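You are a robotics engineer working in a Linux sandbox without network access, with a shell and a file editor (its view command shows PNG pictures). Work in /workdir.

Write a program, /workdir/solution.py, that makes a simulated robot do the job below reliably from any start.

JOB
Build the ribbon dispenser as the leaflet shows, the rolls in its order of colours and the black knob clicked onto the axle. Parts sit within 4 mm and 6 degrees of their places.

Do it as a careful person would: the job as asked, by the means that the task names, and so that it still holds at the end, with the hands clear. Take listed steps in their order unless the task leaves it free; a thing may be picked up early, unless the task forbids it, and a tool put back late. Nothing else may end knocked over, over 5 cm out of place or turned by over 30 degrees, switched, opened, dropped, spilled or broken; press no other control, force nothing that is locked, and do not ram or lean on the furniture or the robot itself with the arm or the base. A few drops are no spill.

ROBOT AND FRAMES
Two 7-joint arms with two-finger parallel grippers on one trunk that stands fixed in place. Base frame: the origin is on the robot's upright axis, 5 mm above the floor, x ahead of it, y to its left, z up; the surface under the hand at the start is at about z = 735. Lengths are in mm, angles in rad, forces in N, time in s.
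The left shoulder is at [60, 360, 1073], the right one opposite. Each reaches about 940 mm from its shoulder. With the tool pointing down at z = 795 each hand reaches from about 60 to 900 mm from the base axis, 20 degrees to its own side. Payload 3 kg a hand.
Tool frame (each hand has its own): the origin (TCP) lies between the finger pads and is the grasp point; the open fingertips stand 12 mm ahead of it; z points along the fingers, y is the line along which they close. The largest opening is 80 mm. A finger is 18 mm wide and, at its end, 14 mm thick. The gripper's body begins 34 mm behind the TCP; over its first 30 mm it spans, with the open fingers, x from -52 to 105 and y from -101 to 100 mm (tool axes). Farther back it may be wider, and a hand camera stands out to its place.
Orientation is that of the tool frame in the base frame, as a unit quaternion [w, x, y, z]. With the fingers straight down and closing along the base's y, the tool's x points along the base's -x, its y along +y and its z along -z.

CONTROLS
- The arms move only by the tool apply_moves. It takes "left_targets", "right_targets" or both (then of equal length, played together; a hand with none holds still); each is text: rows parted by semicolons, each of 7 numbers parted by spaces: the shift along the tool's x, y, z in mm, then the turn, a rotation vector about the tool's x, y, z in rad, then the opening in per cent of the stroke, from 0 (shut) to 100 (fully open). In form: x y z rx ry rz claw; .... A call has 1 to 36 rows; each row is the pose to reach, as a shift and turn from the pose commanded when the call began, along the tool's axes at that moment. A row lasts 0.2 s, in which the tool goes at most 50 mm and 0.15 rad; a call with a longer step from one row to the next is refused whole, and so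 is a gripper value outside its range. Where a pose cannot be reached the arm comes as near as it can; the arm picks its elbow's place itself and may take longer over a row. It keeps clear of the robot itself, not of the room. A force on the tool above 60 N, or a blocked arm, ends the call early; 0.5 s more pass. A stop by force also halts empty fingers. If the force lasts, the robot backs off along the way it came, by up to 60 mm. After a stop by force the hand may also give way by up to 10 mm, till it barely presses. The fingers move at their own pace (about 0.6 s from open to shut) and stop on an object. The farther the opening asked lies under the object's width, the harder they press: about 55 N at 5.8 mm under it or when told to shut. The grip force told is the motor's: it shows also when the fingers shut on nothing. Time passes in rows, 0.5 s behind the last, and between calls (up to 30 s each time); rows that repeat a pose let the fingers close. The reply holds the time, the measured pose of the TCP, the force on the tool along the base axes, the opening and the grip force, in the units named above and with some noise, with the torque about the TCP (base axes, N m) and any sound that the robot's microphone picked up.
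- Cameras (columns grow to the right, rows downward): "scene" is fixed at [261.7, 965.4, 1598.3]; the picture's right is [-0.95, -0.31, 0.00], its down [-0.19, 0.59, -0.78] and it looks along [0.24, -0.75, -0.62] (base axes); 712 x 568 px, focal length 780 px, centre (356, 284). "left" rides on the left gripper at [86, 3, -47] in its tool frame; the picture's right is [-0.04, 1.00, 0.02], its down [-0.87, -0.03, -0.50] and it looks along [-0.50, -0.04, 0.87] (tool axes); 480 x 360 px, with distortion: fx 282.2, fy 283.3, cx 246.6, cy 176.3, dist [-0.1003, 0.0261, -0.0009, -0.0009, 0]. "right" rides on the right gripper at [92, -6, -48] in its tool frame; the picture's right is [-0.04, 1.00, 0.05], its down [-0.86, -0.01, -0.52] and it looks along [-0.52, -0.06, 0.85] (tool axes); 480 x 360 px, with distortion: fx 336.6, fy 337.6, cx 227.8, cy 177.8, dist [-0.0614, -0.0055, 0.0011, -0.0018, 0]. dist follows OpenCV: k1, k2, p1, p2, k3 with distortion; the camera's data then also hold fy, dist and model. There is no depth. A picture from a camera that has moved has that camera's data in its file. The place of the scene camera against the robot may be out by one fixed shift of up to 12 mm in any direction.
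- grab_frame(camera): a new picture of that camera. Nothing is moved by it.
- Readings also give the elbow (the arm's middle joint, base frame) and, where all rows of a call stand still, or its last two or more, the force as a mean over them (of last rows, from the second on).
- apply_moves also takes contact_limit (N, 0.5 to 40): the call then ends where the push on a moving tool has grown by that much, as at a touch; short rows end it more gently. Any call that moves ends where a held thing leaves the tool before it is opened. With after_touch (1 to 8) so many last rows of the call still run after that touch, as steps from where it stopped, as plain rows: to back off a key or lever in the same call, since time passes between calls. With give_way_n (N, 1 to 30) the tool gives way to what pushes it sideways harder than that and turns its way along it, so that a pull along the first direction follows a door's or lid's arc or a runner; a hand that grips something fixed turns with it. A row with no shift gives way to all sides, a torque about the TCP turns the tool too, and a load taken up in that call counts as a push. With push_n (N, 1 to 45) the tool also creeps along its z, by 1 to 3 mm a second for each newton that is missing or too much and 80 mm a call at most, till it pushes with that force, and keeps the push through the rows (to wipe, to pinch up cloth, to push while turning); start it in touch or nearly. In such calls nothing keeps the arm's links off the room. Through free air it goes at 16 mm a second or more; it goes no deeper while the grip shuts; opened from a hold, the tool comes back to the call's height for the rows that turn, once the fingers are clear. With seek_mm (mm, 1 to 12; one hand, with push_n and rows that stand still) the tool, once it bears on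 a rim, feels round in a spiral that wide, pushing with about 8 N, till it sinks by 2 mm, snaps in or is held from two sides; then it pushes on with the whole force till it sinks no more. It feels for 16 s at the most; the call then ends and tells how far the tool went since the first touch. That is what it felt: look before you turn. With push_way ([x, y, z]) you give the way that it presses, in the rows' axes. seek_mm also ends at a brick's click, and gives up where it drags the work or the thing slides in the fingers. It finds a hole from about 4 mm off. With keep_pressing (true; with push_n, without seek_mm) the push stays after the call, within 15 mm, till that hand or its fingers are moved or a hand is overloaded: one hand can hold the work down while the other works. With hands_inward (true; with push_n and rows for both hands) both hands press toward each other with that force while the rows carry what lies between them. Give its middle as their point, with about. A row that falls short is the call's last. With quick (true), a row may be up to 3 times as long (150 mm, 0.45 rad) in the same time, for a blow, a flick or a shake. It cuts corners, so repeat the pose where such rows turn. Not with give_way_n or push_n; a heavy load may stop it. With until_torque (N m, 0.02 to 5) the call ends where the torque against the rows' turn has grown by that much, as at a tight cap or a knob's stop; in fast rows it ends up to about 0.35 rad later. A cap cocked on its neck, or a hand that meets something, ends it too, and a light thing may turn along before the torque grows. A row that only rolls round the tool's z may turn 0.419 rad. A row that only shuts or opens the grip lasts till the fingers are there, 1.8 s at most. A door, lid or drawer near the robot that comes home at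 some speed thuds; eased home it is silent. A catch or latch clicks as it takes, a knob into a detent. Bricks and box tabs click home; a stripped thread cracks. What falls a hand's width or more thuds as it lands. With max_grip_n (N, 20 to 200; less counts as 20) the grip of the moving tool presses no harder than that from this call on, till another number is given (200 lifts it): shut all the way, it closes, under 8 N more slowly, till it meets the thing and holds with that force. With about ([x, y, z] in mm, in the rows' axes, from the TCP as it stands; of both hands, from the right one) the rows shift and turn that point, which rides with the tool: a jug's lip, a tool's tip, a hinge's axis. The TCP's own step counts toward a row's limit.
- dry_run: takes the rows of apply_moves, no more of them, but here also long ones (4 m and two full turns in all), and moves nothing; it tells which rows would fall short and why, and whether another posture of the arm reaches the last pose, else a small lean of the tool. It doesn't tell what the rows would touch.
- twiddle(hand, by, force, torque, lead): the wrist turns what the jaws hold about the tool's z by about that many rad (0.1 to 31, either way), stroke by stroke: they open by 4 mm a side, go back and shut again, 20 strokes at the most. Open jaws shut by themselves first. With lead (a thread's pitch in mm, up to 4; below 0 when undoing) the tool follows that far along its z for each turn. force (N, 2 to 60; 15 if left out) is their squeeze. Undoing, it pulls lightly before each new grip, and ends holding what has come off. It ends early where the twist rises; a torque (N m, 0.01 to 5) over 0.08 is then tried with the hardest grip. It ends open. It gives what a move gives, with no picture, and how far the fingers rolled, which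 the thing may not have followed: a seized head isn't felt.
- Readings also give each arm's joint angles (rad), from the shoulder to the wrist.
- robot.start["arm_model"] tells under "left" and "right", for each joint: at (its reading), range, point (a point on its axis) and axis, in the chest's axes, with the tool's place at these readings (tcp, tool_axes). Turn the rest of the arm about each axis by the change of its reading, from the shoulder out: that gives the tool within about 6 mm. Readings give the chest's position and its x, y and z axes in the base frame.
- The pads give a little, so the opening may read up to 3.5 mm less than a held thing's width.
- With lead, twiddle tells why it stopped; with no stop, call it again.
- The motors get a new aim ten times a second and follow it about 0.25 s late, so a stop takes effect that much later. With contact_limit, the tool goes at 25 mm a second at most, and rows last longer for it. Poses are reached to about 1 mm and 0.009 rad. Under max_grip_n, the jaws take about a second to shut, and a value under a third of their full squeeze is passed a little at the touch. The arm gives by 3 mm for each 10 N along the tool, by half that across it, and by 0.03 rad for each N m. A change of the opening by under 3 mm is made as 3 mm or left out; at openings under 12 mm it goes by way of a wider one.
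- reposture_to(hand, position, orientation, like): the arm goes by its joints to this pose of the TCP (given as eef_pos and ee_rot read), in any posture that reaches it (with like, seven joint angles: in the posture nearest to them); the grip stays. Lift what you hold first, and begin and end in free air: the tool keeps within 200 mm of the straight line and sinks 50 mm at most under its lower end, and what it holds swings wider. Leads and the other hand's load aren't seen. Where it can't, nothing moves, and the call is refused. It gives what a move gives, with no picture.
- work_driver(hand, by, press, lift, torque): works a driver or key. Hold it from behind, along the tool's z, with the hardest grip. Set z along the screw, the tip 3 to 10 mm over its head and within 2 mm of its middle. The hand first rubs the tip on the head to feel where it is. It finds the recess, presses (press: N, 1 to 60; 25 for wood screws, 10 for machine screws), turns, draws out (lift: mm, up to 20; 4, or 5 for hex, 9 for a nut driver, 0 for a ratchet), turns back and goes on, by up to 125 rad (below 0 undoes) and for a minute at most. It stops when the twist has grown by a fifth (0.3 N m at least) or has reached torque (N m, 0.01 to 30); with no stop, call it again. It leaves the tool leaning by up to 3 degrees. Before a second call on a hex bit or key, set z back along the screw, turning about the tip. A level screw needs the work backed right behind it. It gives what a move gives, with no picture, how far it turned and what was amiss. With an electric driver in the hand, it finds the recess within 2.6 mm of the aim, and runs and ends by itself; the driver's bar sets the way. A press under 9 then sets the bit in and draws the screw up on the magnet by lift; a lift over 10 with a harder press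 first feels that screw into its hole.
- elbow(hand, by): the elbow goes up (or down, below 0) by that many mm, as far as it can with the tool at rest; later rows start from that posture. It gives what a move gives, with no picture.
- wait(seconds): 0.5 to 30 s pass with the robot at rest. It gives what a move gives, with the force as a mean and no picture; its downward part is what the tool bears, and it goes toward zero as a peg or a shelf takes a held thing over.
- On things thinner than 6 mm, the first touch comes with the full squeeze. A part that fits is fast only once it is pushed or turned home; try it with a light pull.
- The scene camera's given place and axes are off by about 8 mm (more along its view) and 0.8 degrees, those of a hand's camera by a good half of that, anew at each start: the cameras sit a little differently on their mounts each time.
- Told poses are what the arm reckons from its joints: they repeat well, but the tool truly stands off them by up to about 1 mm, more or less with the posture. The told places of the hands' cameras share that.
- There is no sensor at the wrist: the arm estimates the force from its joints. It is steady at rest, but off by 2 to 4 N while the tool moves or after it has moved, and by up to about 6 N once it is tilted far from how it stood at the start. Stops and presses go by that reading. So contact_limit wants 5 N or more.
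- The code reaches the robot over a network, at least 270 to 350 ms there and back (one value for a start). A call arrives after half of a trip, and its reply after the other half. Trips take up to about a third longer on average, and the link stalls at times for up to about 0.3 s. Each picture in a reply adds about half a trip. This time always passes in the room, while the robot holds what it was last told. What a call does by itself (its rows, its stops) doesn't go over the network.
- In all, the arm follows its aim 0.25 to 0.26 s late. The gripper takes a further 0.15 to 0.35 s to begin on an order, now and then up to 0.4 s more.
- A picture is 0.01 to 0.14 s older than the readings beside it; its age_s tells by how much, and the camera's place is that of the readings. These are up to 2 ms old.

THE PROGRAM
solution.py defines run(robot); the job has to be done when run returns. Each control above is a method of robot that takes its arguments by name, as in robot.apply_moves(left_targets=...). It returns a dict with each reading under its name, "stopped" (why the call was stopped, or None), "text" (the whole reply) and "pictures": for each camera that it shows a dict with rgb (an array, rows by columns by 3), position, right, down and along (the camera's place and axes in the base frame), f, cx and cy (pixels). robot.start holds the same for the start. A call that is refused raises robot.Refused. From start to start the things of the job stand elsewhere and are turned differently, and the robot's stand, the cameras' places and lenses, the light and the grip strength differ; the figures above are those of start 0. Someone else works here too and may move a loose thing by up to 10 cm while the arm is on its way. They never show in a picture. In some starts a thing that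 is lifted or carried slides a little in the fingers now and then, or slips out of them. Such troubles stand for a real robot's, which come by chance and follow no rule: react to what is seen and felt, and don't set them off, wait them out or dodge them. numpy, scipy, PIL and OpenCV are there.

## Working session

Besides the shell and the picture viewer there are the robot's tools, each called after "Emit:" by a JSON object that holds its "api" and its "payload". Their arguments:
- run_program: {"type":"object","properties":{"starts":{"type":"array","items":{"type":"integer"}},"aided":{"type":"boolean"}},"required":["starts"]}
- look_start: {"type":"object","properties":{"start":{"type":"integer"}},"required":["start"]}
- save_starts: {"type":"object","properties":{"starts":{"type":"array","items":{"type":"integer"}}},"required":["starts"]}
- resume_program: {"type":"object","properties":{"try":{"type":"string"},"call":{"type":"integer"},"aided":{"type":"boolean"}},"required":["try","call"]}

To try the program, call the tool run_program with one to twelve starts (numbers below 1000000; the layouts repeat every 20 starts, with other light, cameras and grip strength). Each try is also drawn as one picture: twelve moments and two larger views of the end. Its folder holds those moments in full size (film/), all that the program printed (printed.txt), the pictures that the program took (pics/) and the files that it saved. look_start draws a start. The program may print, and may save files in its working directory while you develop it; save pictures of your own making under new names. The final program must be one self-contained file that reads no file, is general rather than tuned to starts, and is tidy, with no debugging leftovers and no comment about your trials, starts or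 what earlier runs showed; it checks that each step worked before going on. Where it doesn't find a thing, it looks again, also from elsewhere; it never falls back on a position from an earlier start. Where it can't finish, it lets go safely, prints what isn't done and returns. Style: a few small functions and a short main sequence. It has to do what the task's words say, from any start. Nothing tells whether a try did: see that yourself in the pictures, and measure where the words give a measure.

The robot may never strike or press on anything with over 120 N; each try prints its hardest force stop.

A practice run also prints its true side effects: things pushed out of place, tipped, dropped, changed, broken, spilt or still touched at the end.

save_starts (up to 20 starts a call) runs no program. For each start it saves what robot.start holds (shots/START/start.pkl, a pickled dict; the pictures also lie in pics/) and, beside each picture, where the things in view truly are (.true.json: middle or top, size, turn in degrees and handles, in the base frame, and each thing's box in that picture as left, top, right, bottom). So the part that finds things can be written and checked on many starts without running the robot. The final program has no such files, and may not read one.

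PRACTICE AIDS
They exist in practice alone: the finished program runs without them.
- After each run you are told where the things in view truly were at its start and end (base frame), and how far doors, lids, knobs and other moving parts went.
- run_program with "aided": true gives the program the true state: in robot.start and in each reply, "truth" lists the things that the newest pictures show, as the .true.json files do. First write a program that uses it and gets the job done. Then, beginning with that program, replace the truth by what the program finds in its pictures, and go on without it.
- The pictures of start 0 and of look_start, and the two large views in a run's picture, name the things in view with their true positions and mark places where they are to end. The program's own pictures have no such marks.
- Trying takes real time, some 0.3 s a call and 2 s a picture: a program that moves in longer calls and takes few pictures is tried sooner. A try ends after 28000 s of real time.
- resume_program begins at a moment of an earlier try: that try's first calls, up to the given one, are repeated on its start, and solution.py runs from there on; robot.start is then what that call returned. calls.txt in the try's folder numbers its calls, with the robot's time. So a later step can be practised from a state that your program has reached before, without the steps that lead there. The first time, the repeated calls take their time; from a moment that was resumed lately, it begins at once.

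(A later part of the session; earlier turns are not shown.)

View /workdir/dev/a.png

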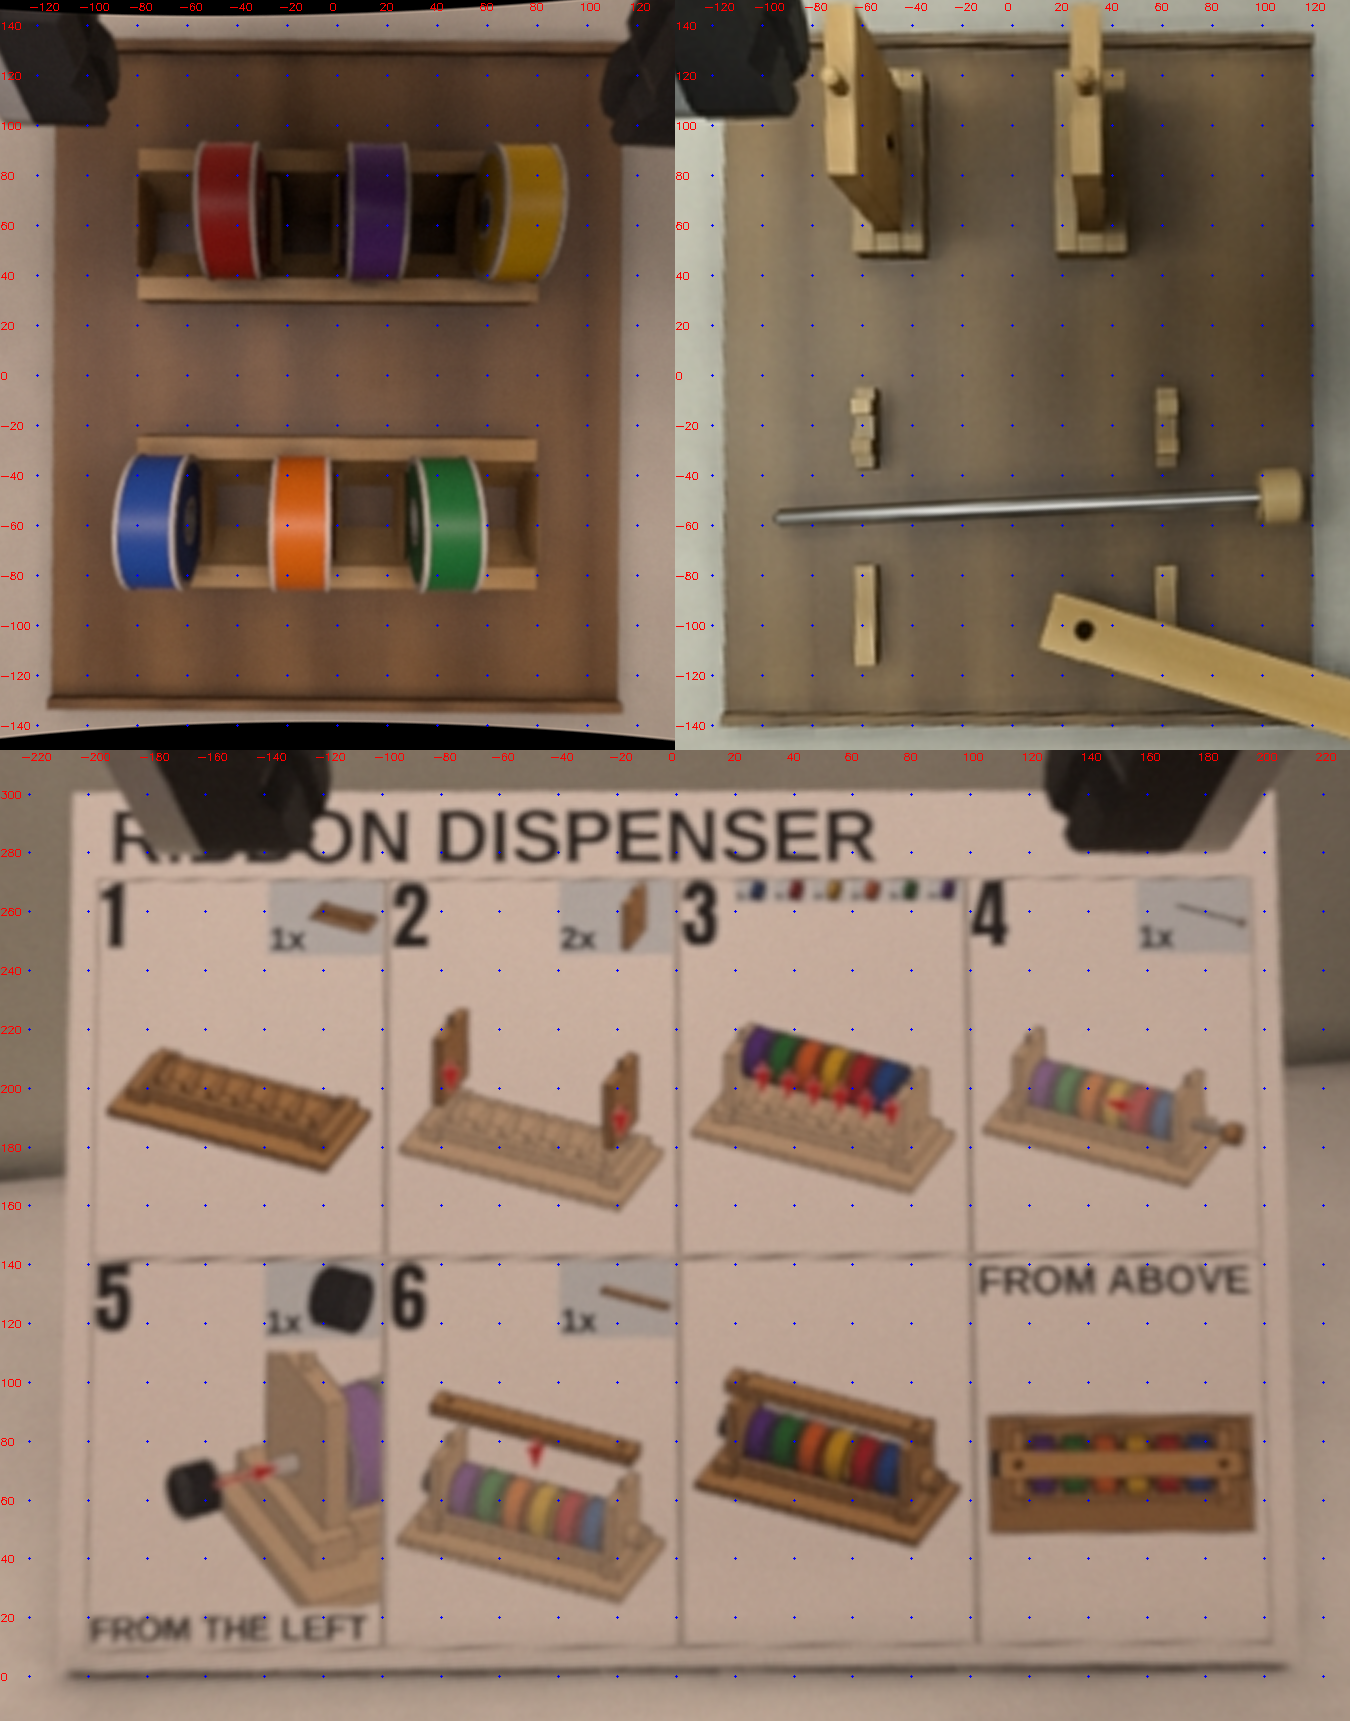

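```bash
cd /workdir && ls && ls src dev runs && wc -l src/*.py && cat src/10_geom.py src/20_shape.py src/25_kit.py
```

```text
dev
pics
runs
shots
solution.py
src
start0
dev:
a.png
b.png
c.png
common.py
ex1.py
ex2.py
ex3.py
ex4.py
lib0.py
m1.py
m2.py
m_left.png
m_right.png
m_scene.png
meas.py
mm.py
mont.py
o1.txt
o2.txt
par.sh
shape_old.py
t1.py
tab.py
v0.py

runs:
002_start1
003_start6
005_start6
006_start6
007_start6
008_start0
008_start1
008_start2
008_start3
008_start4
008_start5
008_start6
008_start7
008_start8
008_start9

src:
10_geom.py
20_shape.py
25_kit.py
30_view.py
35_fit.py
50_arm.py
   61 src/10_geom.py
  125 src/20_shape.py
   73 src/25_kit.py
  129 src/30_view.py
  164 src/35_fit.py
   89 src/50_arm.py
  641 total
import copy
import functools
import itertools

import cv2
import numpy as np
from scipy.spatial import ConvexHull
from scipy.spatial.transform import Rotation

# ---------------------------------------------------------------- poses (4 x 4, mm)

X, Y, Z = np.eye(3)


def unit(v):
    return v / (np.linalg.norm(v, axis=-1, keepdims=True) + 1e-12)


def frame(axes=np.eye(3), origin=(0, 0, 0)):
    pose = np.eye(4)
    pose[:3, :3], pose[:3, 3] = axes, origin
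    return pose


def shift(x=0.0, y=0.0, z=0.0):
    return frame(origin=(x, y, z))


def turn(axis, degrees):
    return frame(Rotation.from_rotvec(axis * np.radians(degrees)).as_matrix())


def inv(pose):
    return np.linalg.inv(pose)


def carry(pose, points):
    return np.asarray(points) @ pose[:3, :3].T + pose[:3, 3]


def twist(six):
    """The pose for a shift and a rotation vector."""
    return frame(Rotation.from_rotvec(six[3:]).as_matrix(), six[:3])


def between(a, b):
    """The shift and rotation vector that lead from a to b, in a's axes."""
    step = inv(a) @ b
    return np.r_[step[:3, 3], Rotation.from_matrix(step[:3, :3]).as_rotvec()]


def gap(a, b):
    """How far two poses are apart, in mm and in degrees."""
    step = between(a, b)
    return np.linalg.norm(step[:3]), np.degrees(np.linalg.norm(step[3:]))


def heading(v):
    return np.degrees(np.arctan2(v[1], v[0]))


# ---------------------------------------------------------------- shapes

EDGE_STEP = 2.0
WOOD, PLAIN, BLACK, STEEL, RIBBON = range(5)


class Solid:
    """A convex piece: its corners, its face planes, and rows for points along its edges.

    An edge row holds a point, the edge's direction, the normals of the two faces that meet
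    there, a radius and a material. With a radius it stands for the side line of a cylinder.
    """

    def __init__(self, corners, edges=None, material=WOOD):
        self.corners = np.array(corners, float)
        hull = ConvexHull(self.corners)
        self.planes = np.unique(hull.equations.round(4), axis=0)
        edges = np.reshape(list(self.creases(hull)) if edges is None else edges, (-1, 13))
        self.edges = np.c_[edges, np.full(len(edges), material)]

    def creases(self, hull):
        normals = hull.equations[:, :3]
        for i, neighbours in enumerate(hull.neighbors):
            for j in neighbours:
                if i < j and normals[i] @ normals[j] < 0.85:
                    a, b = self.corners[np.intersect1d(hull.simplices[i], hull.simplices[j])]
                    for point in spaced(a, b):
                        yield np.r_[point, unit(b - a), normals[i], normals[j], 0]


def spaced(a, b):
    return np.linspace(a, b, round(np.linalg.norm(b - a) / EDGE_STEP) + 1)[1:-1]


def box(xs, ys, zs):
    return Solid(list(itertools.product(xs, ys, zs)))


def rim(centre, radius, facing, hole=False):
    """Edge rows of a circle on a face; the first cylinder's end, or else the mouth of a hole."""
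    across = np.roll(facing, 1)
    rows = []
    for angle in np.linspace(0, 2 * np.pi, int(np.clip(3 * radius, 16, 48)), endpoint=False):
        out = np.cos(angle) * across + np.sin(angle) * np.cross(facing, across)
        rows.append(np.r_[centre + radius * out, np.cross(facing, out), facing, facing if hole else out, 0])
    return rows


def cylinder(axis, start, end, radius, tapers=((0, 0), (0, 0)), material=WOOD):
    """A cylinder on one of the axes; each taper is a length and the radius that it takes off."""
    corners, edges, full = [], [], []
    for at, way, (length, less) in zip((start, end), (-1, 1), tapers):
        full.append(axis * (at - way * length))
        edges += rim(axis * at, radius - less, axis * way)
        corners += rim(full[-1], radius, axis * way)
    sides = [np.r_[point, axis, axis, -axis, side * radius] for side in (-1, 1) for point in spaced(*full)]
    return Solid([row[:3] for row in corners + edges], edges + sides, material)


def bore(centre, axis, half_length, radius):
    return [row for way in (-1, 1) for row in rim(centre + way * half_length * axis, radius, way * axis, True)]


def spots(xs, ys, zs, normal, material):
    """Rows for points on a surface: where, which way it faces, and what it should look like."""
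    return [np.r_[point, normal, material] for point in itertools.product(xs, ys, zs)]


class Shape:
    """Solids joined into one rigid part, with the holes and coloured spots by which it is known."""

    def __init__(self, solids, holes=(), patches=()):
        self.planes = [solid.planes for solid in solids]
        self.corners = np.vstack([solid.corners for solid in solids])
        self.spots = np.reshape(patches, (-1, 7))
        edges = np.vstack([solid.edges for solid in solids])
        point, one, other = edges[:, :3], 0.2 * edges[:, 6:9], 0.2 * edges[:, 9:12]
        joined = np.any([self.depth(point + a - 0.5 * b) > 0 for a, b in ((one, other), (other, one))], axis=0)
        self.edges = np.vstack([edges[~joined | (edges[:, 12] != 0)], *[np.r_[row, WOOD] for row in holes]])

    def scaled(self, factor):
        new = copy.copy(self)
        new.planes = [planes * [1, 1, 1, factor] for planes in self.planes]
        new.corners, new.edges, new.spots = self.corners * factor, self.edges.copy(), self.spots.copy()
        new.edges[:, [0, 1, 2, 12]] *= factor
        new.spots[:, :3] *= factor
        return new

    def depth(self, points):
        """How deep points lie inside the shape; below 0 outside."""
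        return np.max([-(points @ planes[:, :3].T + planes[:, 3]).max(-1) for planes in self.planes], axis=0)

    def hides(self, eye, points):
        """Which points the shape hides from an eye."""
        hidden = np.zeros(len(points), bool)
        for planes in self.planes:
            slope = (points - eye) @ planes[:, :3].T + 1e-9
            crossing = -(planes[:, :3] @ eye + planes[:, 3] + 0.2) / slope
            enter = np.where(slope < 0, crossing, 0).max(1, initial=0)
            hidden |= enter < np.where(slope > 0, crossing, 1).min(1, initial=1)
        return hidden


def outline(edges, eye):
    """Where edge rows lie as seen from an eye (or a stack of eyes), and which of them face it."""
    point, along, radius = edges[:, :3], edges[:, 3:6], edges[:, 12:13]
    one, other = (eye @ normal.T - (point * normal).sum(1) for normal in (edges[:, 6:9], edges[:, 9:12]))
    if radius.any():
        out = eye[..., None, :] - point - along * one[..., None]
        ratio = radius / np.sqrt(np.einsum("...i,...i", out, out)[..., None] + 1e-6)
        point = point + ratio * (out * ratio + np.cross(along, out) * np.sqrt(np.maximum(1 - ratio ** 2, 0)))
    return point, np.maximum(one, other) >= 0


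class Body:
    """A shape at a pose."""

    def __init__(self, shape, pose=None):
        self.shape, self.pose = shape, pose

    def hides(self, eye, points):
        back = inv(self.pose)
        return self.shape.hides(carry(back, eye), carry(back, points))


# ---------------------------------------------------------------- the kit, in mm at its nominal size
# In the dispenser's frame x runs along the axle toward its head, the lettered front is at -y.

HUES = {"red": 357, "orange": 24, "yellow": 49, "green": 135, "blue": 218, "purple": 272}
PITCH, SLOT_X, AXLE_Z, FLOOR_Z, CHEEK_HEIGHT = 26.07, 85.8, 36.2, 9.0, 72.0
BOTH = (-1, 1)


def cradle(pockets, y, z):
    """The two sloped rails and the pointed dividers that hold a row of rolls."""
    half = pockets * PITCH / 2
    slope = ((8.6, 0), (21.4, 13.4), (29.9, 13.4), (29.9, 0))
    blade = ((-1.95, 0), (1.95, 0), (-1.95, 17), (1.95, 17), (0, 20.8))
    rails = [Solid([(e * (half + 1.9), y + side * a, z + b) for e in BOTH for a, b in slope]) for side in BOTH]
    return rails + [Solid([(x + a, y + e * 17.1, z + b) for e in BOTH for a, b in blade])
                    for x in np.linspace(-half, half, pockets + 1)]


def base_shape():
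    solids = [box((-110, 110), (-56, 40), (0, FLOOR_Z))] + cradle(6, 0, FLOOR_Z)
    for e in BOTH:
        solids.append(box((e * 91.3, e * 99.4), (-35.8, 35.8), (FLOOR_Z, 21.1)))
        solids += [box((e * 80.5, e * 91.3), (side * 28.6, side * 35.8), (FLOOR_Z, 21.1)) for side in BOTH]
    return Shape(solids, (), spots((-100, -35, 35, 100), (-48, 30), [9], Z, WOOD)
                 + spots((-70, 0, 70), (-68, 54), [9], Z, PLAIN) + spots((-124, 124), (-30, 15), [9], Z, PLAIN))


def cheek_shape():
    solids = [box((-4.9, 4.9), (-27.9, 27.9), (-36, 36)), cylinder(Z, 36, 47, 3, ((0, 0), (2.5, 1.3)))]
    faces = [row for e in BOTH for row in spots([e * 5], (-20, 20), (-15, 28), e * X, WOOD)]
    return Shape(solids, bore((AXLE_Z - FLOOR_Z - 36) * Z, X, 4.9, 4.75), faces + spots([0], (-20, 20), [36], Z, WOOD))


def roll_shape(colour):
    ring = [carry(turn(X, angle), Z) for angle in range(0, 360, 45)]
    ribbon = [np.r_[24 * out + 4 * e * X, out, RIBBON + colour] for out in ring for e in BOTH]
    faces = [np.r_[16 * out + 10 * e * X, e * X, RIBBON + colour] for out in ring[::2] for e in BOTH]
    return Shape([cylinder(X, -10, 10, 25)], bore(0 * X, X, 10, 6), ribbon + faces)


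def axle_shape():
    solids = [cylinder(X, -105, 90, 4, ((4, 2.2), (0, 0)), STEEL), cylinder(X, 90, 105, 11, ((0, 0), (1.5, 1.5)))]
    return Shape(solids, (), spots(np.linspace(-98, 82, 9), [0], [0], 0 * Z, STEEL)
                 + spots((95, 100), (-5, 5), [0], 0 * Z, WOOD))


def knob_shape():
    solids = [cylinder(X, -8.5, 8.5, 11, ((1, 0.6), (0, 0)), BLACK)]
    return Shape(solids, rim(8.5 * X, 4.6, X, True), spots((-3, 3), (-4, 4), (-4, 4), 0 * Z, BLACK))


def rail_shape():
    holes = [row for e in BOTH for row in bore(e * SLOT_X * X, Z, 5.9, 3.8)]
    return Shape([box((-100, 100), (-10.9, 10.9), (-5.9, 5.9))], holes,
                 spots((-95, -60, -20, 20, 60, 95), (-5, 5), [0], 0 * Z, WOOD))


@functools.lru_cache(maxsize=None)
def hand_shape(opening, margin=0):
    """The gripper in its tool frame: fingers, body, the box on its back, camera and wrist."""
    inner, wide, tip = opening / 2 - margin, 9.5 + margin, 10 + margin
    solids = []
    for e in BOTH:
        solids.append(box((-wide, wide), (e * inner, e * (inner + 14 + 2 * margin)), (-9, tip)))
        profile = ((7, -9), (14 + 2 * margin, -9), (7, -36), (26 + 2 * margin, -28), (26 + 2 * margin, -36))
        solids.append(Solid([(side * (wide + 1), e * (inner + a), b) for side in BOTH for a, b in profile]))
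    solids += [box((-20, 20), (-103, 103), (-110, -35)), box((-53, -20), (-17, 17), (-88, -45)),
               box((-48, 48), (-48, 48), (-230, -105))]
    if not margin:
        solids += [box((72, 110), (-22, 22), (-85, -46)), box((20, 72), (-8, 8), (-100, -70))]
    return Shape(solids)
```

```bash
cd /workdir && cat src/30_view.py src/35_fit.py src/50_arm.py
```

```text
# ---------------------------------------------------------------- pictures

DIRECTIONS = 12


def ramp(value, low, high):
    return np.clip((value - low) / (high - low), 0, 1)


def blur(image, sigma):
    return cv2.GaussianBlur(image, (0, 0), sigma)


def hue_match(hue, name):
    return np.abs((hue - HUES[name] + 180) % 360 - 180)


def neutral_colour(rgb, guess):
    """The colour in which this picture shows grey things; the guess if it shows too few."""
    pixels = cv2.resize(rgb, (80, 60), interpolation=cv2.INTER_AREA).reshape(-1, 3) + 1.0
    for limit in (0.35, 0.15, 0.1) if guess is None else (0.15, 0.1):
        tint = np.ptp(np.log(pixels / (1 if guess is None else guess)), axis=1)
        grey = pixels[(tint < limit) & (pixels.sum(1) > 0.6 * np.percentile(pixels.sum(1), 95))]
        guess = np.median(grey, axis=0) if len(grey) > 300 else guess
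    return np.full(3, 170.0) if guess is None else guess


class View:
    """One picture of a hand camera, with its lens and its pose."""

    def __init__(self, picture, camera, hands):
        axes = np.transpose([picture["right"], picture["down"], picture["along"]])
        self.told = frame(Rotation.from_matrix(axes).as_matrix(), picture["position"])
        self.camera, self.hands, self.sway = camera, hands, np.zeros(6)
        self.focal = (picture["f"], picture.get("fy", picture["f"]))
        self.centre = (picture["cx"], picture["cy"])
        self.distortion = [float(k) for k in picture.get("dist", [0] * 5)]
        camera.grey = neutral_colour(picture["rgb"], camera.grey)
        self.image = blur((picture["rgb"] / camera.grey).astype(np.float32), 0.7)
        self.size = np.array(self.image.shape[1::-1])

    @property
    def pose(self):
        return self.told @ twist(self.camera.error) @ twist(self.sway)

    def lens(self, local):
        """Pixels of points given in the camera's frame."""
        depth = np.maximum(local[..., 2], 1)
        x, y = local[..., 0] / depth, local[..., 1] / depth
        k1, k2, p1, p2, k3 = self.distortion
        r = np.minimum(x * x + y * y, 1.8)
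        gain = 1 + r * (k1 + r * (k2 + r * k3)) + np.clip(2 * (p1 * y + p2 * x), -0.1, 0.1)
        return np.stack([(x * gain + p2 * r) * self.focal[0] + self.centre[0],
                         (y * gain + p1 * r) * self.focal[1] + self.centre[1]], axis=-1)

    def project(self, points):
        return self.lens(carry(inv(self.pose), points))

    def index(self, pixels):
        whole = np.clip(pixels + 0.5, 0, self.size - 1).astype(np.int32)
        return whole[..., 1], whole[..., 0]

    def shows(self, points):
        return self.open[self.index(self.project(points))]

    def open(self):
        """The pixels that are neither at the border nor behind a gripper."""
        grid = np.mgrid[1.5:self.size[0]:4, 1.5:self.size[1]:4].T
        matrix = np.array([[self.focal[0], 0, self.centre[0]], [0, self.focal[1], self.centre[1]], [0, 0, 1]])
        flat = cv2.undistortPoints(grid.reshape(-1, 1, 2), matrix, np.array(self.distortion))[:, 0]
        far = carry(self.pose, 200 * np.c_[flat, np.ones(len(flat))])
        clear = ~self.hands[0].hides(self.pose[:3, 3], far).reshape(grid.shape[:2])
        return np.pad(clear[1:-1, 1:-1], 1).repeat(4, 0).repeat(4, 1)

    def contrast(self):
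        """Brightness and two colour differences, against the brightness nearby."""
        mix = np.float32([[0.33, 0.34, 0.33], [1.2, 0, -1.2], [-0.6, 1.2, -0.6]])
        return self.image @ mix.T / np.sqrt(blur(self.image.mean(2), 8) + 0.05)[..., None]

    def edge_maps(self):
        """How much each pixel looks like an edge of each direction, with wide and with narrow leeway."""
        dy, dx = np.gradient(blur(self.contrast, 0.7), axis=(0, 1))
        tensor = ((dx + 1j * dy) ** 2).sum(2)
        strength, angle = np.sqrt(np.abs(tensor)), np.angle(tensor) / 2
        strength = ramp(strength, 0.006, 0.04) * (strength / (cv2.dilate(strength, np.ones((3, 3))) + 1e-6)) ** 2
        maps = [np.float32(strength * np.sin(angle - k * np.pi / DIRECTIONS) ** 12) for k in range(DIRECTIONS)]
        return [np.float16([blur(cv2.dilate(m, np.ones((size, size))), size / 4) for m in maps]) for size in (7, 3)]

    def materials(self):
        """How much each pixel looks like wood, plain grey, black, steel and each ribbon."""
        hue, saturation, value = cv2.split(cv2.cvtColor(self.image + 0.02, cv2.COLOR_RGB2HSV))
        plain = ramp(saturation, 0.3, 0.15)
        maps = [ramp(saturation, 0.17, 0.33) * ramp(np.abs(hue - 31), 28, 17), plain * ramp(value, 0.25, 0.45),
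                ramp(value, 0.6, 0.35) * ramp(saturation, 0.45, 0.28), ramp(saturation, 0.4, 0.15)]
        for name in HUES:
            leeway = 9 if name in ("red", "orange", "yellow") else 20
            maps.append(ramp(hue_match(hue, name), 2 * leeway, leeway) * ramp(saturation * leeway ** 0.5, 1.5, 2.2))
        return np.float16(maps)

    def find_edges(self, pixels, along, outward, materials, reach):
        """For each pixel the offset to the likeliest edge across it, and how clear that edge is."""
        offsets = np.arange(-reach - 1, reach + 1.1, 0.5)
        grid = pixels[:, None] + offsets[:, None] * outward[:, None]
        profile = sum(cv2.remap(self.contrast, np.float32(grid + k * along[:, None]), None, cv2.INTER_CUBIC)
                      for k in (-1.5, 0, 1.5)) / 3
        change = profile[:, 2:] - profile[:, :-2]
        slope = np.linalg.norm(change, axis=2)
        for material, mix in ((STEEL, (0.4, 1, 0)), (BLACK, (1, 1, 0))):
            slope[materials == material] = np.maximum(change[materials == material] @ mix, 0)
        inner, offsets = slope[:, 1:-1], offsets[2:-2]
        peaks = (inner >= slope[:, :-2]) & (inner > slope[:, 2:])
        best = np.argmax(peaks * np.sqrt(inner) * np.exp(-(offsets / reach) ** 2), axis=1)
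        rows = np.arange(len(best))
        before, at, after = slope[rows, best], slope[rows, best + 1], slope[rows, best + 2]
        fine = 0.25 * (before - after) / np.minimum(before - 2 * at + after, -1e-9)
        return offsets[best] + np.clip(fine, -0.5, 0.5), ramp(at, 0.008, 0.035) * peaks[rows, best]


class Camera:
    """What is known of one hand's camera: the error of its told pose, and its colour cast."""

    def __init__(self):
        self.error, self.grey = np.zeros(6), None


# ---------------------------------------------------------------- fitting shapes to pictures

LOOSE = np.array([10, 10, 10, 0.2, 0.2, 0.2])
LEVEL = np.array([10, 10, 10, 1e-4, 1e-4, 0.2])
MOUNT_ERROR = np.array([4, 4, 7, 0.01, 0.01, 0.01])
SWAY = np.array([0.3, 0.3, 0.3, 0.001, 0.001, 0.001])


def likeness(shape, poses, views, level, count):
    """How well a shape matches the views at each of many poses, from 0 to 1."""
    edges = np.float32(shape.edges[np.linspace(0, len(shape.edges) - 1, count).astype(int)])
    patches, materials = np.float32(shape.spots[:, :6]), shape.spots[:, 6].astype(int)
    sums = np.zeros((4, len(poses)))
    for view in views:
        shown = np.flatnonzero(view.shows(poses[:, :3, 3]))
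        for some in np.array_split(shown, len(shown) * count // 60000 + 1):
            local = np.float32(inv(view.pose) @ poses[some])
            axes, origin = np.ascontiguousarray(local[:, :3, :3].transpose(0, 2, 1)), local[:, None, :3, 3]
            eye = -(axes * origin).sum(2)
            points, facing = outline(edges, eye)
            points, along = points @ axes + origin, edges[:, 3:6] @ axes
            run = along[..., :2] * points[..., 2:] - points[..., :2] * along[..., 2:]
            direction = np.rint(np.arctan2(run[..., 1], run[..., 0]) * (DIRECTIONS / np.pi)).astype(int) % DIRECTIONS
            at = view.index(view.lens(points))
            seen = facing & view.open[at]
            sums[:2, some] += (view.edge_maps[level][(direction, *at)] * np.float32(seen)).sum(1), seen.sum(1)
            at = view.index(view.lens(patches[:, :3] @ axes + origin))
            slant = eye @ patches[:, 3:].T - 0.3 * np.outer(np.linalg.norm(eye, axis=1), patches[:, 3:].any(1))
            seen = (slant >= 0) & view.open[at]
            sums[2:, some] += (view.materials[(materials, *at)] * np.float32(seen)).sum(1), seen.sum(1)
    return sums[0] / (sums[1] + 0.2 * count) * sums[2] / (sums[3] + 0.1 * len(patches))


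def search(shape, seeds, views, spread, floor=-np.inf):
    """The few poses, near any of the seeds, at which a shape matches best."""
    random = np.random.default_rng(0)
    extent = np.ptp(shape.corners, axis=0)
    poses, scores = seeds, likeness(shape, seeds, views, 0, 40)
    for step, (keep, size) in enumerate(((400, 1), (150, 0.7), (60, 0.5), (25, 0.3), (10, 0.2), (6, 0.1))):
        parents = distinct(poses, scores, keep, 6, 12 / extent.max())
        poses = np.repeat(parents, 5000 // (1 + step) // len(parents), axis=0)
        noise = random.normal(size=(len(poses), 6)) * spread * size * random.uniform(0.2, 1.5, (len(poses), 1))
        poses[::5, :3, 3] += poses[::5, :3, 0] * random.normal(size=(len(poses[::5]), 1)) * extent[0] * size / 6
        poses[::7, :2, :3] *= -1
        poses[:, :3, 3] += noise[:, :3]
        poses[:, :3, :3] = poses[:, :3, :3] @ Rotation.from_rotvec(noise[:, 3:]).as_matrix()
        poses[:, 2, 3] = np.maximum(poses[:, 2, 3], floor - (poses[:, 2, :3] @ shape.corners.T).min(1))
        poses = np.concatenate([parents, poses])
        scores = likeness(shape, poses, views, int(step > 1), 90 + 40 * step)
    return distinct(poses, scores, 3, 6, 12 / extent.max())


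def distinct(poses, scores, count, distance, angle):
    """The best poses, leaving out those that lie near a better one."""
    poses = poses[np.argsort(-scores)[:count * 40 + 2000]]
    kept = []
    while len(poses) and len(kept) < count:
        kept.append(poses[0])
        off = np.linalg.norm(poses - poses[0], axis=1)
        poses = poses[(off[:, 3] > distance) | (off[:, 0] > angle)]
    return np.array(kept)


def sight(body, view, others, reach):
    """A body's visible edge points in a view: where, their pull per mm, their miss in pixels, their weight."""
    eye, edges = view.pose[:3, 3], body.shape.edges
    local, seen = outline(edges, carry(inv(body.pose), eye))
    points = carry(body.pose, local)
    seen = seen & view.shows(points)
    if not getattr(body, "holder", None):
        seen &= points[:, 2] > carry(body.pose, body.shape.corners)[:, 2].min() + 1.2
    for other in (body, *others, *view.hands[1:]):
        seen[seen] = ~other.hides(eye, points[seen])
    points, edges = points[seen], edges[seen]
    if not len(points):
        return points, points, np.zeros(0), np.zeros(0)
    pixels = view.project(points)
    per_mm = np.stack([view.project(points + 0.01 * axis) - pixels for axis in (X, Y, Z)], axis=2) / 0.01
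    along = np.einsum("nij,nj->ni", per_mm, edges[:, 3:6] @ body.pose[:3, :3].T)
    outward = unit(along)[:, ::-1] * [1, -1]
    inside = view.project(carry(body.pose, edges[:, :3] - 0.5 * (edges[:, 6:9] + edges[:, 9:12])))
    outward *= np.where(((pixels - inside) * outward).sum(1, keepdims=True) < 0, -1, 1)
    miss, weight = view.find_edges(pixels, unit(along), outward, edges[:, 13], reach)
    return points, np.einsum("ni,nij->nj", outward, per_mm), miss, weight


def leverage(pose, points, pull):
    """How the points' pixels follow a small shift and turn of a frame, in its own axes."""
    return np.c_[pull @ pose[:3, :3], np.cross(points - pose[:3, 3], pull) @ pose[:3, :3]]


def fit(leeways, views, others=(), reaches=(6, 4, 3, 2, 2), calibrate=False):
    """Move bodies, each within its leeway, until their edges lie on those in the views.

    Each view may sway a little. To calibrate, the cameras' errors and the bodies' size are found as
    well; the factor by which the size changed is returned.
    """
    cameras = list({view.camera: None for view in views}) if calibrate else []
    slots = {item: slice(6 * i, 6 * i + 6) for i, item in enumerate([*leeways, *views, *cameras])}
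    state = np.concatenate([np.zeros(6 * len(leeways)), *[v.sway for v in views], *[c.error for c in cameras], [0]])
    starts = {body: (body.pose, body.shape) for body in leeways}
    for reach in reaches:
        rows, misses, weights = [], [], []
        for view, body in itertools.product(views, leeways):
            points, pull, miss, weight = sight(body, view, {*others, *leeways} - {body}, reach)
            row = np.zeros((len(points), len(state)))
            row[:, slots[body]] = leverage(body.pose, points, pull)
            row[:, slots[view]] = -leverage(view.pose, points, pull)
            if calibrate:
                row[:, slots[view.camera]] = row[:, slots[view]]
                row[:, -1] = (pull * (points - body.pose[:3, 3])).sum(1)
            rows.append(row), misses.append(miss), weights.append(weight)
        prior = np.concatenate([*leeways.values(), *[SWAY] * len(views), *[MOUNT_ERROR] * len(cameras), [0.05]]) ** -2.0
        state = state + robust_step(np.vstack(rows), np.concatenate(misses), np.concatenate(weights), prior, state, reach)
        for body, (pose, shape) in starts.items():
            body.pose, body.shape = pose @ twist(state[slots[body]]), shape.scaled(1 + state[-1])
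        for view in views:
            view.sway = state[slots[view]]
        for camera in cameras:
            camera.error = state[slots[camera]]
    for body in leeways:
        body.support = support(body, views, {*others, *leeways} - {body})
    for view in views:
        view.last_sway, view.sway = view.sway, np.zeros(6)
    return 1 + state[-1]


def robust_step(rows, miss, weight, prior, state, reach):
    """A least-squares step that gives little heed to edges which lie far off the rest."""
    step = np.zeros(len(state))
    for scale in np.linspace(0.8, 0.3, 6) * reach:
        heed = weight / (1 + ((miss - rows @ step) / scale) ** 2) ** 2
        step = np.linalg.solve(rows.T @ (rows * heed[:, None]) + np.diag(prior), rows.T @ (heed * miss) - prior * state)
    return step


def support(body, views, others):
    """The share of a body's visible edges that the views bear out."""
    sights = [sight(body, view, others, 2)[2:] for view in views]
    miss, weight = (np.concatenate(column) for column in zip(*sights))
    return np.sum((np.abs(miss) < 1) * np.minimum(2 * weight, 1)) / (len(miss) + 5)


def locate(body, seeds, views, leeway, others=(), floor=-np.inf):
    """Put a body at the pose, near any of the seeds, that the views bear out best."""
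    trials = []
    for pose in search(body.shape, seeds, views, leeway * [0.6, 0.6, 0.6, 0.4, 0.4, 0.4], floor):
        trials.append(Body(body.shape, pose))
        fit({trials[-1]: leeway}, views, others, (4, 3, 2, 2))
    scores = likeness(body.shape, np.array([trial.pose for trial in trials]), views, 1, 300)
    best = trials[np.argmax(scores * [trial.support for trial in trials])]
    body.pose, body.support, body.score = best.pose, best.support, scores[trials.index(best)]


def calibrate(body, views):
    """Find the cameras' errors from many views of one body; returns the body's change of size."""
    for view in views:
        alone = Body(body.shape)
        locate(alone, body.pose[None], [view], LEVEL)
        if gap(alone.pose, body.pose)[1] < 10:
            view.sway = between(view.pose, body.pose @ inv(alone.pose) @ view.pose)
    return fit({body: LEVEL}, views, reaches=(4, 4, 3, 3, 2, 2), calibrate=True)


# ---------------------------------------------------------------- arms

DOWN = frame(np.diag([-1.0, 1.0, -1.0]))
STROKE = 80.0
ROW_MM, ROW_DEGREES, MOST_ROWS = 42.0, 7.5, 36


class Trouble(Exception):
    """A step did not work."""


def aimed(yaw, lean=0.0):
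    """The tool pointing down with its camera looking toward yaw, then leant so that the camera rises."""
    return turn(Z, yaw) @ turn(Y, lean) @ DOWN


class Arm:
    def __init__(self, robot, side):
        self.robot, self.side = robot, side
        self.sign = 1 if side == "left" else -1
        chest = frame(np.transpose(robot.start["chest axes"]), robot.start["chest position"])
        self.shoulder = carry(chest, [60, 360 * self.sign, 0])
        self.read(robot.start)
        self.aim, self.opening = self.pose, STROKE

    def read(self, reply):
        w, x, y, z = reply[self.side + "_ee_rot"]
        self.pose = frame(Rotation.from_quat([x, y, z, w]).as_matrix(), reply[self.side + "_eef_pos"])
        self.width = reply[self.side + "_grip_width"]
        self.force = np.array(reply.get(self.side + "_mean force", reply[self.side + "_wrist_force"]))
        self.reply = reply

    def wrist(self, pose):
        """The wrist's distance and bearing from the shoulder, and its roll off the middle of its range."""
        along = pose[:3, 2]
        flange = pose[:3, 3] - 207 * along - self.shoulder
        forearm = unit(flange * [1, 1, 0]) - 0.45 * Z
        offset = unit(forearm - along * (forearm @ along))
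        roll = np.degrees(np.arctan2(-offset @ pose[:3, 1], -offset @ pose[:3, 0])) + 45 * self.sign
        return np.linalg.norm(flange - 88 * offset), heading(flange), (roll + 180) % 360 - 180

    def coordinates(self, pose):
        """Place, swing and spin of a pose; straight lines in these keep the wrist within its range."""
        axis = np.cross(-Z, pose[:3, 2])
        swing = unit(axis) * np.arctan2(np.linalg.norm(axis), -pose[2, 2])
        spin = heading(Rotation.from_rotvec(-swing).apply(-pose[:3, 0]))
        _, bearing, roll = self.wrist(pose)
        spin += 360 * round((bearing + roll - 45 * self.sign - spin) / 360)
        return np.r_[pose[:3, 3], swing, spin]

    def way(self, targets, stride):
        """Poses, a row apart, that lead through the targets."""
        poses, stops = [], [self.coordinates(pose) for pose in (self.aim, *targets)]
        for a, b in zip(stops, stops[1:]):
            degrees = np.degrees(np.linalg.norm((b - a)[3:6])) + abs((b - a)[6])
            count = int(max(np.linalg.norm((b - a)[:3]) / ROW_MM, degrees / ROW_DEGREES) / stride) + 1
            poses += [twist(c[:6]) @ aimed(c[6]) for c in np.linspace(a, b, count + 1)[1:]]
        return poses

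    def rows(self, poses):
        rows = [[*between(self.aim, pose), 100 * self.opening / STROKE] for pose in poses]
        return {self.side + "_targets": "; ".join(" ".join("%.5f" % v for v in row) for row in rows)}

    def reaches(self, *targets):
        try:
            return "every row is in reach" in self.robot.dry_run(**self.rows(self.way(targets, 7)))["text"]
        except self.robot.Refused:
            return False

    def send(self, poses, **options):
        """Play rows; true if all of them ran."""
        self.read(self.robot.apply_moves(**self.rows(poses), **options))
        whole = not self.reply["stopped"] and "out of reach" not in self.reply["text"]
        self.aim = poses[-1] if whole and "push_n" not in options else self.pose
        return whole

    def move(self, *targets, stride=1.0, **options):
        poses = self.way(targets, stride)
        return all(self.send(poses[i:i + MOST_ROWS], **options) for i in range(0, len(poses), MOST_ROWS))

    def go(self, *targets, **options):
        if not self.move(*targets, **options):
            raise Trouble(f"the {self.side} arm did not get there: {self.reply['stopped'] or 'out of reach'}")

    def grip(self, opening, **options):
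        self.opening = float(np.clip(opening, 0, STROKE))
        return self.send([self.aim] * 2, **options)
```

```bash
cd /workdir && cat dev/common.py dev/t1.py dev/par.sh dev/mm.py dev/tab.py dev/ex4.py
```

```text
import glob,pickle,time,sys,os
os.environ['OMP_NUM_THREADS']='1'; os.environ['OPENBLAS_NUM_THREADS']='1'
for f in sorted(glob.glob('/workdir/src/*.py')): exec(compile(open(f).read(),f,'exec'))
cv2.setNumThreads(1)
np.set_printoptions(precision=2,suppress=True,linewidth=200)
def load(path):
    sh,tr=pickle.load(open(path+'/shots.pkl','rb'))
    cams={'left':Camera(),'right':Camera()}; vs=[]
    for tag,side,pic,hs in sh:
        if side=='right': hs=hs[::-1]
        v=View(pic,cams[side],[Body(hand_shape(round(w),3),p) for p,w in hs]); v.tag,v.side,v.rgb=tag,side,pic['rgb']; vs.append(v)
    return vs,tr,cams
def draw(v,bodies,sc=2,others=()):
    im=cv2.resize(np.ascontiguousarray(v.rgb[...,::-1]),None,fx=sc,fy=sc,interpolation=cv2.INTER_CUBIC)
    v.sway=getattr(v,'last_sway',v.sway)
    for b in bodies:
        P,_,m,w=sight(b,v,{*bodies,*others}-{b},2)
        if len(P):
          for p,e,w1 in zip(v.project(P),m,w): cv2.circle(im,tuple((((p+.5)*sc-.5)*8).astype(int)),5,(255,0,0) if w1<.3 else (0,255,0) if abs(e)<.8 else (0,0,255),-1,cv2.LINE_AA,3)
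    v.sway=np.zeros(6)
    return np.ascontiguousarray(im[::-1,::-1])
def tile(ims,nc,path):
    ims=list(ims)
    while len(ims)%nc: ims.append(ims[0]*0)
    cv2.imwrite(path,np.vstack([np.hstack(ims[i:i+nc]) for i in range(0,len(ims),nc)]))
exec(open('/workdir/dev/common.py').read())
def scatter(n,lo,hi):
    r=np.random.default_rng(1).uniform(lo,hi,(n,4)); P=np.tile(np.eye(4),(n,1,1)); P[:,:3,3]=r[:,:3]; P[:,:3,:3]=Rotation.from_euler('z',r[:,3],degrees=True).as_matrix(); return P
for path in sys.argv[1:]:
    vs,tr,cams=load(path); T=[t for t in tr if 'base' in t['name']][0]
    t0=time.time(); sv=[v for v in vs if v.tag=='survey']; use=[sv[i] for i in (2,4,7,9)]
    sh=base_shape().scaled(.96)
    b=Body(sh); locate(b,scatter(60000,(450,-300,725,-180),(900,300,755,180)),use,LEVEL); t1=time.time(); sup=[b.support,b.score]
    cv=[v for v in vs if v.tag=='calib']
    s=.96*calibrate(b,use+cv)
    print(path[-2:],'%.1f %.1f'%(t1-t0,time.time()-t1),np.array(sup),round(b.support,2),'size',round(s*220-T['size'][0],2),carry(b.pose,np.array([0,-8,15])*s)-T['centre'],round(heading(b.pose[:3,0])-T['yaw'],2),*[np.r_[k.error[:3],np.degrees(k.error[3:])] for k in cams.values()],np.abs([v.last_sway/SWAY for v in cv]).max().round(1))
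    pickle.dump((s,b.pose,{k:c.error for k,c in cams.items()}),open(path+'/cal.pkl','wb'))
#!/bin/bash
# par.sh script paths... : run in two halves
s=$1; shift; a=("$@"); n=$(( (${#a[@]}+1)/2 ))
python3 $s "${a[@]:0:n}" > /workdir/dev/o1.txt 2>&1 & python3 $s "${a[@]:n}" > /workdir/dev/o2.txt 2>&1; wait; cat /workdir/dev/o1.txt /workdir/dev/o2.txt
import sys,cv2,numpy as np
# mm.py out scale ncols rot files...
out,sc,nc,rot=sys.argv[1],float(sys.argv[2]),int(sys.argv[3]),int(sys.argv[4])
ims=[]
for f in sys.argv[5:]:
    im=cv2.imread(f)
    if im.shape[:2]!=(360,480): im=cv2.resize(im,(480,360),interpolation=cv2.INTER_AREA)
    elif rot: im=im[::-1,::-1]
    im=cv2.resize(im,None,fx=sc,fy=sc,interpolation=cv2.INTER_CUBIC if sc>1 else cv2.INTER_AREA)
    cv2.putText(im,f.split('/')[-1][:-4],(5,16),0,0.5,(0,255,255),1); ims.append(im)
while len(ims)%nc: ims.append(ims[0]*0)
cv2.imwrite(out,np.vstack([np.hstack(ims[i:i+nc]) for i in range(0,len(ims),nc)]))
import json,pickle,numpy as np,sys
def things(s):
    out=[]
    for c in ('scene','left','right'):
        for t in json.load(open(f'shots/{s}/pics/000_{c}.true.json'))['things']:
            t.pop('box',None)
            if t not in out: out.append(t)
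    return out
if __name__=='__main__':
  for nm in ('ribbon dispenser base','steel axle','wooden rail','black end knob','wooden cheek','parts board'):
    print('==',nm)
    for s in range(20):
        print(s,' | '.join(f"{t['centre']} {t['size'] if nm[0] in 'rs' else ''} {t['yaw']} {t['tilt']} {t['foot_top_z'] if nm!='parts board' else ''}" for t in things(s) if t['name']==nm))
  print({t['name'] for s in range(20) for t in things(s)})
import pickle
def run(robot):
    L,A=Arm(robot,'left'),Arm(robot,'right')
    shots=[]; truth=list(robot.start['truth'])
    for a in (L,A):
        pic=robot.start['pictures'][a.side]; a.cam=inv(a.pose)@frame(np.array([pic['right'],pic['down'],pic['along']]).T,pic['position'])
    def snap(a,tag):
        r=robot.grab_frame(camera=a.side); shots.append((tag,a.side,r['pictures'][a.side],[(h.pose,h.width) for h in (L,A)]))
        for t in r['truth']:
            if not any(u['name']==t['name'] and np.linalg.norm(np.subtract(u.get('centre',0),t.get('centre',0)))<3 for u in truth): truth.append(dict(t,at=len(shots)))
    def shot(a,tag,P,dist,yaw,lean):
        for l in range(lean,-41,-8):
            T=aimed(heading(P-a.shoulder)+yaw,l); T=shift(*(P-carry(T@a.cam,[0,-.12*dist,dist])))@T
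            if a.wrist(T)[0]>690: continue
            up=lambda T:shift(z=max(0,890-T[2,3]))@T
            way=[up(a.aim),up(T),T]
            if a.reaches(*way): a.go(*way); snap(a,tag); return
        print('no',tag,yaw,lean)
    park=lambda a:a.go(shift(450,430*a.sign,1100)@aimed(0,5))
    park(L);park(A)
    get=lambda n:[np.array(t['centre']) for t in truth if t['name']==n]
    for a in (L,A):
        for x,y,z,l in ((450,430,1100,5),(640,380,1060,10),(640,110,1060,10),(560,60,1060,-25),(450,110,1100,5)):
            a.go(shift(x,y*a.sign,z)@aimed(0,l)); snap(a,'survey')
        b=get('ribbon dispenser base')[0]
        for d,y,l in ((200,75,25),(210,60,-10),(250,0,-5),(170,0,25),(200,-80,-10),(190,-100,30)):
            shot(a,'calib',b,d,y*a.sign,l)
        for n,k in ((('ribbon roll',0),('ribbon roll',3)) if a is L else (('wooden cheek',0),('black end knob',0),('steel axle',0),('wooden rail',0))):
            for y,l in ((-40,0),(40,15)): shot(a,n,get(n)[k],180,y,l)
        park(a)
    pickle.dump((shots,truth),open('shots.pkl','wb'))
```

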